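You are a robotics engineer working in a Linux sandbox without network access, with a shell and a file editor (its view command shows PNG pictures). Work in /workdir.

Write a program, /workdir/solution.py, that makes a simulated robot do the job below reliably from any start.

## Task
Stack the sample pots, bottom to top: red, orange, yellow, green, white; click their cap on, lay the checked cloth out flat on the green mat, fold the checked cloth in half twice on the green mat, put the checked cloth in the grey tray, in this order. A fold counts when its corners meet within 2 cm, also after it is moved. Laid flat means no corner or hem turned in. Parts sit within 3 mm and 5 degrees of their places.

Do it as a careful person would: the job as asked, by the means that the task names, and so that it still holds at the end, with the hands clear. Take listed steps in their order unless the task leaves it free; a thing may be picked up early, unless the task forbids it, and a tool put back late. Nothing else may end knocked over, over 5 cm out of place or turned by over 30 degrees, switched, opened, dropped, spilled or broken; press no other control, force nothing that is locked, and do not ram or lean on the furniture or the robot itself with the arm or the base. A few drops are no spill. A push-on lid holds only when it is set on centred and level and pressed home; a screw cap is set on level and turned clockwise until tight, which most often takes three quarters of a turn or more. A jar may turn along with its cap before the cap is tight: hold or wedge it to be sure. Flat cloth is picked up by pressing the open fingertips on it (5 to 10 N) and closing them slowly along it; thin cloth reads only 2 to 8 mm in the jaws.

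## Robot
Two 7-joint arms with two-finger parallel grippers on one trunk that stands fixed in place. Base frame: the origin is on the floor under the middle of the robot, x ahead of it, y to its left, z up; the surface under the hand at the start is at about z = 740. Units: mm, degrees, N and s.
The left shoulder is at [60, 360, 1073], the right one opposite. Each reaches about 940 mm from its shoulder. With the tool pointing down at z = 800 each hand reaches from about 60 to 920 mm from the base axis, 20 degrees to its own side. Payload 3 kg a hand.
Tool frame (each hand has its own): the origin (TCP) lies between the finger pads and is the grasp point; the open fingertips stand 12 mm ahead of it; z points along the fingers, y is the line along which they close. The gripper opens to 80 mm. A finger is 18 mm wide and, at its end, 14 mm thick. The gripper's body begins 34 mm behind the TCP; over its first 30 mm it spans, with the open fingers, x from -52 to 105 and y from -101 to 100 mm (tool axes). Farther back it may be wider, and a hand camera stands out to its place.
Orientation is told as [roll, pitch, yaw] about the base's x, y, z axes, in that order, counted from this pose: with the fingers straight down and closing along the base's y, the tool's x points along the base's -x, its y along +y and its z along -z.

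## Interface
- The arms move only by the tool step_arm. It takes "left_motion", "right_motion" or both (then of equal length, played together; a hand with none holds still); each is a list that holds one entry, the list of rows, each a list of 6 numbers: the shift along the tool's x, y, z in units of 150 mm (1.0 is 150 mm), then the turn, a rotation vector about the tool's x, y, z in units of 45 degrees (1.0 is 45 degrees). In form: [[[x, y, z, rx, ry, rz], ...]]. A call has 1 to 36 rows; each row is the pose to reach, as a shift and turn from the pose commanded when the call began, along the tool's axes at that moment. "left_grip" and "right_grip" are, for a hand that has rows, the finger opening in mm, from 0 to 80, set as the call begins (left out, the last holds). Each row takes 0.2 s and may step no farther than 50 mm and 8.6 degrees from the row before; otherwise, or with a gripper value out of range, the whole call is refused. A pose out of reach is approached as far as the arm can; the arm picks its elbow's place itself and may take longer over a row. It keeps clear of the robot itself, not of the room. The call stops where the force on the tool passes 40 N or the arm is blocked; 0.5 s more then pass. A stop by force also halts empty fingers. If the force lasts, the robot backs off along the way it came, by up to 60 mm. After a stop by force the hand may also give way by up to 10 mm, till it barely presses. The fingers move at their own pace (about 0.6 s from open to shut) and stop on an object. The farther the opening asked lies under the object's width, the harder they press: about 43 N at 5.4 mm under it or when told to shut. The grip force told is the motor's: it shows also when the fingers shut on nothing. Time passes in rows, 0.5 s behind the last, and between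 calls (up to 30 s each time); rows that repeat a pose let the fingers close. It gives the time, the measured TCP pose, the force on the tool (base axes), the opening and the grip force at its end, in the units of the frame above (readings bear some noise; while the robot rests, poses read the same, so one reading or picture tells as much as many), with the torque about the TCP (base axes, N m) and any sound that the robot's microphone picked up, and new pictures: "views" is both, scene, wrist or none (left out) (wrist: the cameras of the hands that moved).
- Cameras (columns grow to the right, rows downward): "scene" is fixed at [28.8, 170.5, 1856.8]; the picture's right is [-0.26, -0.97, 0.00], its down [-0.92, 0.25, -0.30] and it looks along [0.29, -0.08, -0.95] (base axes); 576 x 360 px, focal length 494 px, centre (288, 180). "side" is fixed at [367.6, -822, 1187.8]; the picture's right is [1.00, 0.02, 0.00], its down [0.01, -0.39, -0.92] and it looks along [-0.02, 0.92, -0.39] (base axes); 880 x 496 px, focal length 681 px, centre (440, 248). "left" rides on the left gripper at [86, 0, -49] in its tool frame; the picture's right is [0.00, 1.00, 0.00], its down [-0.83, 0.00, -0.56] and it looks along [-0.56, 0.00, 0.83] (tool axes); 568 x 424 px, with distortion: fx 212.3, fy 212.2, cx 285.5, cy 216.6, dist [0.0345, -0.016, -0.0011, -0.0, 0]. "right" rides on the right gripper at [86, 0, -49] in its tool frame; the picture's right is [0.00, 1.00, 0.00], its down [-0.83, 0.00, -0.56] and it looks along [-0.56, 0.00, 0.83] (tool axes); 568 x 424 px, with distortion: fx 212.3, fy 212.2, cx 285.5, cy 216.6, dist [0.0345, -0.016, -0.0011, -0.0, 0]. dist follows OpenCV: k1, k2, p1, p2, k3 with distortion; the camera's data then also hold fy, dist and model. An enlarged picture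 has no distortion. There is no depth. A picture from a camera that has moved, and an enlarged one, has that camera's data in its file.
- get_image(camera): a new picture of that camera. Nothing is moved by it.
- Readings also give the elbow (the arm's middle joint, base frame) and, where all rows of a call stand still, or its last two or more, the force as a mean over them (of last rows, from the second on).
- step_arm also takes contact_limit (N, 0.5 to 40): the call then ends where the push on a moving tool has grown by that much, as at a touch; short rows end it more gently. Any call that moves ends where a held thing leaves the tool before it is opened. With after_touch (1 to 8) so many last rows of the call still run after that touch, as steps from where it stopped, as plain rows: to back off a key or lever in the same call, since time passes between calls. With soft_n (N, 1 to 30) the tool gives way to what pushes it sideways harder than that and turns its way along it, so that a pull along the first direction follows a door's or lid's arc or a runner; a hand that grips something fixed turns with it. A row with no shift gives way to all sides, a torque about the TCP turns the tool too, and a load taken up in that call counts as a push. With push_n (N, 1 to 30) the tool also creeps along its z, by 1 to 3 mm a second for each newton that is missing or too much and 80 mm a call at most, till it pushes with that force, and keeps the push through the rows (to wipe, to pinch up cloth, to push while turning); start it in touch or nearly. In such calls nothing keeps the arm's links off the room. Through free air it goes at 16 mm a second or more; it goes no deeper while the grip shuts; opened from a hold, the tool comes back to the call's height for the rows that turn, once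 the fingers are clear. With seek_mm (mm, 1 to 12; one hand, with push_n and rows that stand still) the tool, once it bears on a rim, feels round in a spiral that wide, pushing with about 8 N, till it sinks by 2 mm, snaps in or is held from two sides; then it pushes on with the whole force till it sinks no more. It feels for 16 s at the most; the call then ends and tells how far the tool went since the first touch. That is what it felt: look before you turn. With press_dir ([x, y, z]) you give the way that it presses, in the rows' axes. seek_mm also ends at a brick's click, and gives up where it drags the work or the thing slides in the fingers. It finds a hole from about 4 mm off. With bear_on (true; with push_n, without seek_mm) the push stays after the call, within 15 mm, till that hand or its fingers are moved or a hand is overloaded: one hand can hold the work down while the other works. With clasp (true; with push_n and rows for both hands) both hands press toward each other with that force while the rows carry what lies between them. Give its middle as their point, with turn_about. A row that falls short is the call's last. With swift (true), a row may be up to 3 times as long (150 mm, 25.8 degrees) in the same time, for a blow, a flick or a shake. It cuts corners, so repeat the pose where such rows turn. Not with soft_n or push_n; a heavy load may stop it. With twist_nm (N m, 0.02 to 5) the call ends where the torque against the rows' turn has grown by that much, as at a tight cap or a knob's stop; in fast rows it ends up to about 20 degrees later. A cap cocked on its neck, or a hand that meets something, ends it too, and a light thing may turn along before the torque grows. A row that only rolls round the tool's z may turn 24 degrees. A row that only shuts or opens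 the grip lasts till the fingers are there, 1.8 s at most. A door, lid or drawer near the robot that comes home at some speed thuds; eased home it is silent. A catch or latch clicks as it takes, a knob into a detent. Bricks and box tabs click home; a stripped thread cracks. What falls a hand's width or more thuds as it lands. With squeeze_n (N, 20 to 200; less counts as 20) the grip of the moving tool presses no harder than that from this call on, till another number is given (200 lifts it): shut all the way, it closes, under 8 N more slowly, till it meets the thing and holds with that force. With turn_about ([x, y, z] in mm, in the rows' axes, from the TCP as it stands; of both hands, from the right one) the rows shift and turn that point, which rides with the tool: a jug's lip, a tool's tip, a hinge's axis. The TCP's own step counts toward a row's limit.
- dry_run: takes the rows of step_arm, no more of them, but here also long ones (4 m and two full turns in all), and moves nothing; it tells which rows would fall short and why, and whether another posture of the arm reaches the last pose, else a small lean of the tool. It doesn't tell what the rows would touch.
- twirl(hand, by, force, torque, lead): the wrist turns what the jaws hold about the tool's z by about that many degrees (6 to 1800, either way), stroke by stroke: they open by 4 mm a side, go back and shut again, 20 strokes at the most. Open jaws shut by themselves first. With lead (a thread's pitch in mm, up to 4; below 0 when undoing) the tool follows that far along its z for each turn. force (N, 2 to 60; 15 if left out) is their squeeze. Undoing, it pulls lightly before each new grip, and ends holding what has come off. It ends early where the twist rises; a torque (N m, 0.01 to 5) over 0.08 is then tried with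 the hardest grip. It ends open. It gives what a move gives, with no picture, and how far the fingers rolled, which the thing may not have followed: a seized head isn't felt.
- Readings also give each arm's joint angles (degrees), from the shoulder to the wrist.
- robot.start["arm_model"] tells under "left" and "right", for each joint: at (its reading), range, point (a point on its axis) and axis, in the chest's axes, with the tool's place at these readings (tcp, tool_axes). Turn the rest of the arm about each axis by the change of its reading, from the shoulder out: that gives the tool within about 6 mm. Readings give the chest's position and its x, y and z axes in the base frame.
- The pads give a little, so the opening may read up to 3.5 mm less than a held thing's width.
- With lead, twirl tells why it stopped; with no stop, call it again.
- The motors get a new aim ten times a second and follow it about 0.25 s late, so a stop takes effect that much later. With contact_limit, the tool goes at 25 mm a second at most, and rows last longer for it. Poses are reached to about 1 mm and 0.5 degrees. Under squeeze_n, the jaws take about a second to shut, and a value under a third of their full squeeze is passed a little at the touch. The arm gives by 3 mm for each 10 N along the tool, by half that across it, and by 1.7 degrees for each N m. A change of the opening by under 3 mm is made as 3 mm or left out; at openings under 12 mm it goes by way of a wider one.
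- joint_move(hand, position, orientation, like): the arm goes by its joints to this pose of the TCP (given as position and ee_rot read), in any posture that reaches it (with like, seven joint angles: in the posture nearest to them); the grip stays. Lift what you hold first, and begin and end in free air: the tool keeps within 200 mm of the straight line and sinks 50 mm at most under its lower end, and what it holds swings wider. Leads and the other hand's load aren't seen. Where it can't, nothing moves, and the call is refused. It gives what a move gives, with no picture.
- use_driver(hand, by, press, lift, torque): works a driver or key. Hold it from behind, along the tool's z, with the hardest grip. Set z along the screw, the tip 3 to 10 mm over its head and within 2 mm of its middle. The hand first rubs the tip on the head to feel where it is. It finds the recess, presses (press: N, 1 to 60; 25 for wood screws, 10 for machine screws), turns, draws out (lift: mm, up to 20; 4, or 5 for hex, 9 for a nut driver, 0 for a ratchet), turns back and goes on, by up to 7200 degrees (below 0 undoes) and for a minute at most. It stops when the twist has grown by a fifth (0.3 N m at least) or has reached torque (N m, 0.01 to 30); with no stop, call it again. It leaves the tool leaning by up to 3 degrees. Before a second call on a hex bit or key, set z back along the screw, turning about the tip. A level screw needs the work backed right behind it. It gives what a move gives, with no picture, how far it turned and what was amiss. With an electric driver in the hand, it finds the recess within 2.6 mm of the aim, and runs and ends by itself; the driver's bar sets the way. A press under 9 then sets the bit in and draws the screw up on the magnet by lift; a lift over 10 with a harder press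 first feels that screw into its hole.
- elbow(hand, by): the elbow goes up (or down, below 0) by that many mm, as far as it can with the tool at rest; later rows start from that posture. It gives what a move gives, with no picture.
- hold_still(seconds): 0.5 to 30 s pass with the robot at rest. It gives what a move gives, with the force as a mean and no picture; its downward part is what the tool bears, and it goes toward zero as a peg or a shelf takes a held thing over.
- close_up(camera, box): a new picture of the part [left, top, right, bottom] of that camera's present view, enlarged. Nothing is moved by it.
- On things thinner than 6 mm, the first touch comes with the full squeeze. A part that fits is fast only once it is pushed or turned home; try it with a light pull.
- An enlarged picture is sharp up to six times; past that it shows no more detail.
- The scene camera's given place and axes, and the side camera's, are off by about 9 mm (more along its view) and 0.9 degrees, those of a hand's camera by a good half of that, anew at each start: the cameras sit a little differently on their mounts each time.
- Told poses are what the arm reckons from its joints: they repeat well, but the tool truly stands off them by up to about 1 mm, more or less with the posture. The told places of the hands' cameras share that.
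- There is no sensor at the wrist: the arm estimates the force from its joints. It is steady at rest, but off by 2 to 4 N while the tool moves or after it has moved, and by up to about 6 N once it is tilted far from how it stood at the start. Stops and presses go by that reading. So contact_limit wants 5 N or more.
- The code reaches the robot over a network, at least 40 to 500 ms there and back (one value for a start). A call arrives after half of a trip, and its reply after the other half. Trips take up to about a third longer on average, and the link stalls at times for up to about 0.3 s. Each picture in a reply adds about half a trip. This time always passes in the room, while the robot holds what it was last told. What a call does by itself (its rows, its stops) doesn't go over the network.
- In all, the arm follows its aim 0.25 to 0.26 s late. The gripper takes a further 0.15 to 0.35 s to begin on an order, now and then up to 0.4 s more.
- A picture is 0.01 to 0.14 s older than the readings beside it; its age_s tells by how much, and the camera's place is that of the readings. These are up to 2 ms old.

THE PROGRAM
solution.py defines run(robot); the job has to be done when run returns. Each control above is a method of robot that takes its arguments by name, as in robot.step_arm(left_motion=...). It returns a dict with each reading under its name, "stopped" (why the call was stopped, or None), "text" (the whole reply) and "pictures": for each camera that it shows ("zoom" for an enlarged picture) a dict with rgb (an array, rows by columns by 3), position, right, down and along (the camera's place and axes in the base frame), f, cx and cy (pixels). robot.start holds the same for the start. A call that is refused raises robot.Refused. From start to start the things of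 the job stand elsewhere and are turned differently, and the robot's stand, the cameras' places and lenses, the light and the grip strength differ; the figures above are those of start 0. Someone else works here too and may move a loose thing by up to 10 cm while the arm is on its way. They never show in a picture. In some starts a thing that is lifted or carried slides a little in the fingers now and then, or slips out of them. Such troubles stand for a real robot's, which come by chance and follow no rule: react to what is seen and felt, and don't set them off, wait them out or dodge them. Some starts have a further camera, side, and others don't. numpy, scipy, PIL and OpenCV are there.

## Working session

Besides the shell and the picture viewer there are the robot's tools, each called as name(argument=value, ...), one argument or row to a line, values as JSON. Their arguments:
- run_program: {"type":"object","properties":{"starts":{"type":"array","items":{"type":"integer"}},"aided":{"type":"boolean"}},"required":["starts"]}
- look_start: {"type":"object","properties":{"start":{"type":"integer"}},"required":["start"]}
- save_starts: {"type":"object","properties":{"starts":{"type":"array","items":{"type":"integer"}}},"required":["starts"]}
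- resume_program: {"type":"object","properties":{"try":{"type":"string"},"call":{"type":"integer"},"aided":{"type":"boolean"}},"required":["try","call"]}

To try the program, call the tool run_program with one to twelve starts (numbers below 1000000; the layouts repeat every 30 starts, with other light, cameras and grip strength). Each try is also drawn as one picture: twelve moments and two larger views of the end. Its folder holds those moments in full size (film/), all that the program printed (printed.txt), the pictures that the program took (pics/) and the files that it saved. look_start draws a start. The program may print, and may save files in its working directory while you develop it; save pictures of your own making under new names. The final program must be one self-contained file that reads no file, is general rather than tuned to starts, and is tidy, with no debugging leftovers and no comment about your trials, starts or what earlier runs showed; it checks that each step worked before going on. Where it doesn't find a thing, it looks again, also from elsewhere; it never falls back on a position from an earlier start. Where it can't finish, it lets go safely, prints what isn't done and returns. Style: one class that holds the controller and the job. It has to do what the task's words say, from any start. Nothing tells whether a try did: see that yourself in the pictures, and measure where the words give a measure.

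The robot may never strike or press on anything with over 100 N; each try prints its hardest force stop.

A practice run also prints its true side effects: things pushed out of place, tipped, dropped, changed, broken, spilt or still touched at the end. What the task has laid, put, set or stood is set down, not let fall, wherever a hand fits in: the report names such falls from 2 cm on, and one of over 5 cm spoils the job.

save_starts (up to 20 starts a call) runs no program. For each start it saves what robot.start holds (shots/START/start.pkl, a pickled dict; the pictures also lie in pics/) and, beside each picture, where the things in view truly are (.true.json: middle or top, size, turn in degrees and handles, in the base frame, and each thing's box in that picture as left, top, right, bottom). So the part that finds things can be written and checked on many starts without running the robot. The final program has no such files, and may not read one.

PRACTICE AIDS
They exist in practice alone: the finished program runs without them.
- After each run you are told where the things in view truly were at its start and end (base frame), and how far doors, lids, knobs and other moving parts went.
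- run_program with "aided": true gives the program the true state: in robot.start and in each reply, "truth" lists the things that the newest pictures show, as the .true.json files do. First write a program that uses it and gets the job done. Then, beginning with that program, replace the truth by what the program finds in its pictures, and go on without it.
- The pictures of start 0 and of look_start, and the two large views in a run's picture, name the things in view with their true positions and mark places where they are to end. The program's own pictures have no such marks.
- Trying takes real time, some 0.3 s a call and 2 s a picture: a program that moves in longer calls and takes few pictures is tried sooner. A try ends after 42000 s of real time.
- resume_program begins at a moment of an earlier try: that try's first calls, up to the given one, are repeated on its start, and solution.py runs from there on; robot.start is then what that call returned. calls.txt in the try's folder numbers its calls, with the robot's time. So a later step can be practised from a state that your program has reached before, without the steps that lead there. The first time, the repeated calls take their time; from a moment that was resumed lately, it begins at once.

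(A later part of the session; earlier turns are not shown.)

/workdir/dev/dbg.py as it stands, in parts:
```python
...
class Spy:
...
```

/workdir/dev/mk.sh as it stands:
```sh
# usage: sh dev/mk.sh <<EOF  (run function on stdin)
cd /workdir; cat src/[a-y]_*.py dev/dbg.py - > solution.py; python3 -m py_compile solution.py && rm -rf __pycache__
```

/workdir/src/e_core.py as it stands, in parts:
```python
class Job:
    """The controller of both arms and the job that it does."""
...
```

```bash
cd /workdir; cut -c1-190 runs/183_start22/log.txt | grep -v survey; cp -r src src_183; sh dev/mk.sh <<'E'
def run(robot):
    global LIMIT
    LIMIT=3000
    Job(Spy(robot)).run()
E
```

```text
#13 234.9 locate_toppled<stand_up_pot r[ 477.7  -39.2 1000.2] [ 0.  28.  -0.1] F0.6 o79.6 g0 j3=-3 
DO toppled (array([416.6, -38.3, 766. ]), 272)
#15 241.6 stand_up_pot<add_part r[417.1 -45.1 818. ] [ -0.2  -0.1 -88.1] F-1.0 o65.7 g0 j3=-70 
#16 246.5 stand_up_pot<add_part r[387.1 -46.5 767.9] [ -0.2   0.  -88.1] F-0.2 o65.7 g0 j3=-63 
#17 248.4 stand_up_pot<add_part r[386.9 -46.  767.9] [ -0.2   0.  -88.1] F-0.1 o52.0 g32 j3=-63 
#18 249.9 stand_up_pot<add_part r[386.8 -46.3 818.1] [ -0.1   0.  -88.1] F-1.8 o52.0 g32 j3=-72 
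#19 252.8 stand_up_pot<add_part r[ 571.6 -147.   818. ] [  0.1   0.  -88. ] F-0.8 o52.0 g32 j3=-67 
#20 253.8 set_in_tray<stand_up_pot r[ 571.6 -147.2  823.7] [  0.2  -0.1 -88. ] F-0.8 o52.0 g32 j3=-68 
#21 260.2 set_in_tray<stand_up_pot r[ 571.8 -146.8  771.9] [  0.1  -0.1 -88. ] F0.2 o52.0 g32 j3=-62  stopped in row 29 (right hand): 
#22 261.8 release_part<set_in_tray r[ 571.8 -146.8  771.9] [  0.2  -0.1 -88. ] F-0.1 o66.1 g0 j3=-62 
#23 263.1 release_part<set_in_tray r[ 571.1 -146.7  821.3] [  0.1  -0.1 -88. ] F-0.8 o66.1 g0 j3=-68 
#25 270.8 take_posture<untwist r[ 475.5 -124.9 1040. ] [ 0.4 28.2 -0.1] F-0.7 o80.0 g0 j3=13 
#37 288.0 locate_toppled<stand_up_pot r[ 625.4 -141.8 1000.6] [-0.2 28.1  0.1] F1.8 o80.0 g0 j3=10 
DO toppled (array([ 572.6, -142.3,  766. ]), 280)
#39 293.1 stand_up_pot<add_part r[ 574.1 -148.1  821.8] [  0.  -18.1 -80. ] F0.4 o66.0 g0 j3=-19 
#40 296.6 stand_up_pot<add_part r[ 574.  -147.7  771.6] [  0.  -18.1 -80. ] F0.8 o66.0 g0 j3=-33 
#41 298.5 stand_up_pot<add_part r[ 574.  -147.8  771.7] [  0.  -18.1 -80. ] F0.9 o51.1 g32 j3=-33 
#42 300.1 stand_up_pot<add_part r[ 573.6 -147.7  821.6] [ -0.1 -18.1 -80. ] F-3.1 o51.1 g32 j3=-37 
#43 301.0 stand_up_pot<add_part r[ 571.9 -146.   822. ] [  0.  -18.1 -80. ] F-2.4 o51.1 g32 j3=-37 
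#44 303.3 set_in_tray<stand_up_pot r[ 571.9 -145.7  824.5] [  0.3  41.7 -79.6] F0.2 o51.1 g31 j3=-2 
#45 308.4 set_in_tray<stand_up_pot r[ 572.4 -145.9  785.7] [  0.2  41.6 -79.7] F0.4 o51.1 g32 j3=-1  stopped in row 22 (right hand): 
#46 310.1 release_part<set_in_tray r[ 572.4 -145.9  785.6] [  0.4  42.1 -79.6] F0.6 o66.1 g0 j3=-1 
#47 311.4 release_part<set_in_tray r[ 572.2 -146.2  836. ] [  0.4  42.1 -79.6] F-1.7 o66.1 g0 j3=-2 
#52 320.0 sight<add_part r[ 627.7 -168.2  853.2] [0. 0. 0.] F-0.8 o80.0 g0 j3=-4 
sight green [0.3 0.7 0. ] -0.2
#54 322.3 take_part<add_part r[ 578.  -168.   801.9] [ 0.  -0.1  0. ] F-0.6 o64.0 g0 j3=-3 
#55 324.4 take_part<add_part r[ 578.3 -168.2  776.1] [ 0.  -0.1  0. ] F-0.3 o64.0 g0 j3=-2 
#56 326.3 take_part<add_part r[ 578.3 -168.1  775.9] [ 0.  -0.1  0. ] F-0.4 o51.1 g32 j3=-2 
#57 327.8 take_part<add_part r[ 578.1 -167.6  827.2] [-0.1  0.   0. ] F-2.4 o51.1 g32 j3=-3 
#58 331.6 carry_part<add_part r[ 750.9 -215.1  926.9] [ -0.1  -0.1 -49.6] F-0.2 o51.1 g32 j3=-14 
#59 332.7 sight<add_part r[ 783.3 -252.5  918.3] [ -0.1  -0.1 -50. ] F-1.1 o51.1 g32 j3=-14 
sight topmost [-1.2 -1.9  0. ] -0.2
#61 334.9 lower_part<add_part r[ 750.1 -216.3  891.7] [ -0.1  -0.1 -50. ] F0.1 o51.1 g32 j3=-13 
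#62 339.3 lower_part<add_part r[ 750.5 -215.9  873.6] [ -0.1  -0.1 -50. ] F-0.8 o51.1 g32 j3=-13  stopped in row 19 (right hand): 
short -0.5
#63 341.0 release_part<add_part r[ 750.5 -215.8  873.5] [ -0.1  -0.1 -50. ] F-1.6 o66.1 g0 j3=-13 
#64 342.3 release_part<add_part r[ 750.  -216.2  923.8] [ -0.1  -0.1 -50. ] F-1.7 o66.1 g0 j3=-13 
#65 343.6 sight<add_part r[ 781.1 -253.6  952.1] [ -0.1   0.  -50. ] F-0.8 o66.1 g0 j3=-14 
sight green [ 0.9 -0.   0. ] -0.3
```

run_program(
  starts=[290,291,292,293],
)

```text
start 290: the program ran to its end; ended at 3046 s after 1536 calls; force stops 3, the hardest at 60 N; side effects: none; picture: runs/184_start290/film.png
truly, at the start (base frame, mm): red sample pot middle [448.0, -58.0, 760.0], turned -60.0 degrees; orange sample pot middle [341.0, -209.0, 760.0], turned -88.0 degrees; yellow sample pot middle [449.0, -219.0, 760.0], turned -99.0 degrees; green sample pot middle [435.0, -141.0, 760.0], turned -89.0 degrees; white sample pot middle [356.0, -61.0, 760.0], turned -84.0 degrees; black pot cap middle [340.0, -140.0, 748.0], turned -179.0 degrees; checked cloth middle [482.0, 220.0, 768.0], its own corners [[463.0, 197.0, 741.0], [534.0, 115.0, 749.0], [433.0, 187.0, 741.0], [406.0, 375.0, 741.0]], 18% lying open; green mat top [548.0, 295.0, 740.0], turned -90.0 degrees; grey tray top [623.0, -145.0, 744.0], turned -90.0 degrees; grey tray middle [623.0, -145.0, 755.0], turned -90.0 degrees
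truly, at the end (base frame, mm): red sample pot middle [808.0, -215.0, 760.0], turned -126.0 degrees; orange sample pot middle [809.0, -215.0, 794.0], turned -39.0 degrees; yellow sample pot middle [808.0, -215.0, 828.0], turned -119.0 degrees; green sample pot middle [808.0, -214.0, 862.0], turned -139.0 degrees; white sample pot middle [808.0, -213.0, 896.0], turned -165.0 degrees; black pot cap middle [808.0, -213.0, 919.0], turned 133.0 degrees; checked cloth middle [541.0, 265.0, 743.0], its own corners [[353.0, 281.0, 746.0], [651.0, 413.0, 747.0], [658.0, 418.0, 741.0], [352.0, 282.0, 745.0]], 47% lying open; green mat top [548.0, 295.0, 740.0], turned -90.0 degrees; grey tray top [623.0, -145.0, 744.0], turned -90.0 degrees; grey tray middle [623.0, -145.0, 755.0], turned -90.0 degrees; yellow t-shirt middle [442.0, 744.0, 770.0], its own corners (two of the hem, then the upper outer ends) [[364.0, 765.0, 742.0], [430.0, 716.0, 744.0], [429.0, 659.0, 741.0], [387.0, 834.0, 741.0]], the middle of its top edge [540.0, 720.0, 749.0], 17% lying open
Stopped, because practice time is over. Not done: laying out and folding the cloth, and putting it in the tray.

start 291: the program ran to its end; ended at 774 s after 458 calls; force stops 0; side effects: none; picture: runs/184_start291/film.png
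truly, at the start (base frame, mm): red sample pot middle [401.0, -18.0, 760.0], turned -23.0 degrees; orange sample pot middle [294.0, -238.0, 760.0], turned -176.0 degrees; yellow sample pot middle [369.0, -230.0, 760.0], turned -85.0 degrees; green sample pot middle [387.0, -123.0, 760.0], turned -99.0 degrees; white sample pot middle [325.0, -16.0, 760.0], turned -88.0 degrees; black pot cap middle [300.0, -136.0, 748.0], turned 172.0 degrees; checked cloth middle [449.0, 333.0, 765.0], its own corners [[417.0, 290.0, 741.0], [493.0, 234.0, 742.0], [399.0, 317.0, 754.0], [412.0, 499.0, 741.0]], 19% lying open; green mat top [498.0, 295.0, 740.0], turned -90.0 degrees; grey tray top [573.0, -145.0, 744.0], turned -90.0 degrees; grey tray middle [573.0, -145.0, 755.0], turned -90.0 degrees; yellow t-shirt middle [391.0, 745.0, 770.0], its own corners (two of the hem, then the upper outer ends) [[314.0, 766.0, 742.0], [380.0, 716.0, 744.0], [379.0, 659.0, 741.0], [336.0, 834.0, 741.0]], the middle of its top edge [490.0, 720.0, 749.0], 17% lying open
truly, at the end (base frame, mm): red sample pot middle [751.0, -216.0, 760.0], turned -73.0 degrees; orange sample pot middle [751.0, -217.0, 794.0], turned 134.0 degrees; yellow sample pot middle [751.0, -217.0, 828.0], turned -134.0 degrees; green sample pot middle [751.0, -216.0, 862.0], turned -149.0 degrees; white sample pot middle [751.0, -217.0, 896.0], turned -138.0 degrees; black pot cap middle [751.0, -217.0, 919.0], turned 121.0 degrees; checked cloth middle [581.0, -149.0, 748.0], its own corners [[508.0, -44.0, 750.0], [511.0, -41.0, 745.0], [517.0, -37.0, 745.0], [515.0, -45.0, 752.0]], 25% lying open; green mat top [498.0, 295.0, 740.0], turned -90.0 degrees; grey tray top [573.0, -145.0, 744.0], turned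 -90.0 degrees; grey tray middle [573.0, -145.0, 755.0], turned -90.0 degrees; yellow t-shirt middle [391.0, 745.0, 770.0], its own corners (two of the hem, then the upper outer ends) [[314.0, 766.0, 742.0], [380.0, 716.0, 744.0], [379.0, 659.0, 741.0], [336.0, 834.0, 741.0]], the middle of its top edge [490.0, 720.0, 749.0], 17% lying open

start 292: the program ran to its end; ended at 1011 s after 551 calls; force stops 0; side effects: none; picture: runs/184_start292/film.png
truly, at the start (base frame, mm): red sample pot middle [407.0, -24.0, 760.0], turned -74.0 degrees; orange sample pot middle [288.0, -235.0, 760.0], turned 106.0 degrees; yellow sample pot middle [399.0, -230.0, 760.0], turned -147.0 degrees; green sample pot middle [388.0, -123.0, 760.0], turned 175.0 degrees; white sample pot middle [298.0, -17.0, 760.0], turned -102.0 degrees; black pot cap middle [290.0, -126.0, 748.0], turned -69.0 degrees; checked cloth middle [459.0, 328.0, 764.0], its own corners [[437.0, 283.0, 741.0], [491.0, 217.0, 741.0], [406.0, 315.0, 791.0], [407.0, 484.0, 741.0]], 18% lying open; green mat top [498.0, 295.0, 740.0], turned -90.0 degrees; grey tray top [573.0, -145.0, 744.0], turned -90.0 degrees; yellow t-shirt middle [391.0, 745.0, 770.0], its own corners (two of the hem, then the upper outer ends) [[314.0, 766.0, 742.0], [380.0, 716.0, 744.0], [379.0, 659.0, 741.0], [336.0, 834.0, 741.0]], the middle of its top edge [490.0, 720.0, 749.0], 17% lying open; grey tray middle [573.0, -145.0, 755.0], turned -90.0 degrees
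truly, at the end (base frame, mm): red sample pot middle [752.0, -215.0, 760.0], turned -124.0 degrees; orange sample pot middle [753.0, -215.0, 794.0], turned 55.0 degrees; yellow sample pot middle [752.0, -215.0, 828.0], turned 163.0 degrees; green sample pot middle [752.0, -215.0, 862.0], turned 125.0 degrees; white sample pot middle [752.0, -215.0, 896.0], turned -152.0 degrees; black pot cap middle [752.0, -215.0, 919.0], turned -118.0 degrees; checked cloth middle [583.0, -146.0, 748.0], its own corners [[521.0, -36.0, 745.0], [517.0, -39.0, 753.0], [510.0, -39.0, 749.0], [513.0, -36.0, 745.0]], 26% lying open; green mat top [498.0, 295.0, 740.0], turned -90.0 degrees; grey tray top [573.0, -145.0, 744.0], turned -90.0 degrees; grey tray middle [573.0, -145.0, 755.0], turned -90.0 degrees; yellow t-shirt middle [391.0, 745.0, 770.0], its own corners (two of the hem, then the upper outer ends) [[314.0, 766.0, 742.0], [380.0, 716.0, 744.0], [379.0, 659.0, 741.0], [336.0, 834.0, 741.0]], the middle of its top edge [490.0, 720.0, 749.0], 17% lying open

start 293: the program ran to its end; ended at 2070 s after 1108 calls; force stops 0; side effects: none; picture: runs/184_start293/film.png
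truly, at the start (base frame, mm): red sample pot middle [367.0, -21.0, 760.0], turned -102.0 degrees; orange sample pot middle [295.0, -211.0, 760.0], turned 81.0 degrees; yellow sample pot middle [382.0, -215.0, 760.0], turned 21.0 degrees; green sample pot middle [401.0, -123.0, 760.0], turned -86.0 degrees; white sample pot middle [285.0, -44.0, 760.0], turned -63.0 degrees; black pot cap middle [318.0, -127.0, 748.0], turned 179.0 degrees; checked cloth middle [486.0, 202.0, 764.0], its own corners [[456.0, 177.0, 741.0], [526.0, 103.0, 743.0], [445.0, 191.0, 798.0], [408.0, 336.0, 741.0]], 17% lying open; green mat top [498.0, 295.0, 740.0], turned -90.0 degrees; grey tray top [573.0, -145.0, 744.0], turned -90.0 degrees; grey tray middle [573.0, -145.0, 755.0], turned -90.0 degrees
truly, at the end (base frame, mm): red sample pot middle [753.0, -214.0, 760.0], turned -152.0 degrees; orange sample pot middle [754.0, -214.0, 794.0], turned 30.0 degrees; yellow sample pot middle [755.0, -214.0, 828.0], turned -29.0 degrees; green sample pot middle [754.0, -213.0, 862.0], turned -136.0 degrees; white sample pot middle [754.0, -213.0, 896.0], turned -114.0 degrees; black pot cap middle [754.0, -213.0, 919.0], turned 130.0 degrees; checked cloth middle [585.0, -150.0, 748.0], its own corners [[509.0, -44.0, 753.0], [514.0, -43.0, 751.0], [517.0, -41.0, 745.0], [521.0, -45.0, 754.0]], 25% lying open; green mat top [498.0, 295.0, 740.0], turned -90.0 degrees; grey tray top [573.0, -145.0, 744.0], turned -90.0 degrees; grey tray middle [573.0, -145.0, 755.0], turned -90.0 degrees; yellow t-shirt middle [392.0, 744.0, 770.0], its own corners (two of the hem, then the upper outer ends) [[314.0, 765.0, 742.0], [380.0, 716.0, 744.0], [379.0, 659.0, 741.0], [337.0, 834.0,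 741.0]], the middle of its top edge [490.0, 720.0, 749.0], 17% lying open
```

```bash
cd /workdir; for s in 290 291 292 293; do ls -l --time-style=+%T runs/184_start$s/printed.txt runs/184_start$s/log.txt | cut -c24-; done; ls -l --time-style=+%T solution.py; python3 dev/ev.py runs/184_start29*; uptime; nproc
```

```text
t 146146 06:49:59 runs/184_start290/log.txt
t    112 06:49:43 runs/184_start290/printed.txt
t 41548 05:11:53 runs/184_start291/log.txt
t     0 04:45:40 runs/184_start291/printed.txt
t 49771 05:24:54 runs/184_start292/log.txt
t     0 04:45:37 runs/184_start292/printed.txt
t 106425 06:15:42 runs/184_start293/log.txt
t      0 04:45:41 runs/184_start293/printed.txt
-rw-r--r-- 1 agent agent 85774 04:44:56 solution.py
184_start290 #19survey:OOR #43take_part:LEFT #43! stopped in row 4 (right hand): the held th #54survey:OOR toppled#60 #79survey:OOR toppled#83 #103! the orange part is not in the jaws #108survey:OOR |#200 (18) fl cast#233 (21) (32) sp309 (26) fl #275gather:F54 sp306 (36) fl sp379 (56) fl sp399 (37) fl cast#354 (40) sp480 (46) fl sp375 (90) lay#410 sp370 (101) u u (101) s s s (102) s s (102) lay#493 sp369 (101) u u (102) s s (102) s s (102) dr (102) insp#576 (103) (102) u u u (103) insp#613 (103) (103) (103) FOLD1#622 #647hang_and_trail:OOR (52) sf9 sf2 FOLD2#657 (27) shake_out#700 (19) fl cast#744 (24) (46) (38) sp450 (50) fl sp310 (87) fl sp380 (85) dr (87) lay#845 sp369 (101) u u (101) s s s (102) s s s (102) insp#929 (102) (102) u (102) insp#947 (102) (102) (102) FOLD1#956 #981hang_and_trail:OOR (51) sf4 sf6 FOLD2#991 (27) sf9 s (27) sf9 dr (27) sf9 PUT#1049 #1053survey:OOR (39) s (39) sf7 sf7 u (39) sf11 (39) FETCH#1104 #1135REDO 2234.0 (13) fl cast#1155 (20) (39) sp318 (35) fl sp454 (52) fl sp320 (82) fl cast#1254 (35) sp482 (56) fl sp375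 (101) lay#1321 sp368 (100) u #1360uncurl:F60 u (101) dr (101) lay#1387 sp359 (101) u u (102) s s (102) s (102) insp#1455 (103) (103) u #1470uncurl:F56 u (102) insp#1481 (103) (103) u (102) FOLD1#1499 #1524hang_and_trail:OOR #1532GIVEUP practice time is over
184_start291 |#142 (19) fl cast#160 (38) sp481 (54) fl sp393 (87) dr (89) lay#223 sp369 (102) u u (102) s s s (102) s (102) insp#294 (102) (102) u (102) insp#312 (102) (102) (102) FOLD1#321 (51) sf4 sf6 FOLD2#356 (26) sf8 s (26) sf8 dr (26) sf9 PUT#414 (36) s (36) sf7 #451DONE 765.3
184_start292 |#142 (18) fl cast#160 (13) (27) #174! no second corner came to lie open (26) fl cast#196 (27) (38) sp481 (31) fl sp420 (48) fl sp313 (87) fl cast#289 (29) (36) (32) sp329 (88) lay#331 sp368 (102) u u (102) insp#380 (103) (102) u (102) s (102) insp#405 (103) (102) (102) FOLD1#414 (51) sf6 sf4 FOLD2#449 (26) sf9 s (26) sf9 dr (26) sf9 PUT#507 (39) s (38) sf6 #544DONE 1000.3
184_start293 |#142 (18) fl cast#160 (43) (48) sp481 (46) fl sp386 (90) lay#218 sp369 (102) u u (102) insp#267 (103) (102) u (103) insp#285 (104) (103) u (103) FOLD1#303 (52) sf4 sf3 FOLD2#338 #371catch_ridge:LEFT #371! stopped in row 1 (left hand): the held thi (15) shake_out#380 (27) fl cast#422 (29) sp445 (47) fl sp365 (43) fl sp393 (47) fl cast#510 (38) (39) (29) (29) sp480 (22) fl sp481 (34) fl swap#580 sp371 (86) lay#606 sp370 (102) u u (102) s (102) insp#662 (103) (102) u (102) s (103) insp#687 (104) (103) u (102) FOLD1#705 (52) sf7 sf3 FOLD2#740 (27) sf15 shake_out#783 (39) fl cast#825 (33) sp480 (57) fl sp377 (92) lay#877 sp369 (101) u u (102) s s (102) s (102) insp#944 (103) (103) u (103) insp#962 (103) (103) (103) FOLD1#971 (52) sf6 sf6 FOLD2#1006 (26) sf10 s (26) sf10 dr (27) sf10 PUT#1064 (35) s (35) sf6 #1101DONE 2059.5
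 06:52:20 up 1 day, 10:23,  0 users,  load average: 0.12, 0.05, 0.01
2
```

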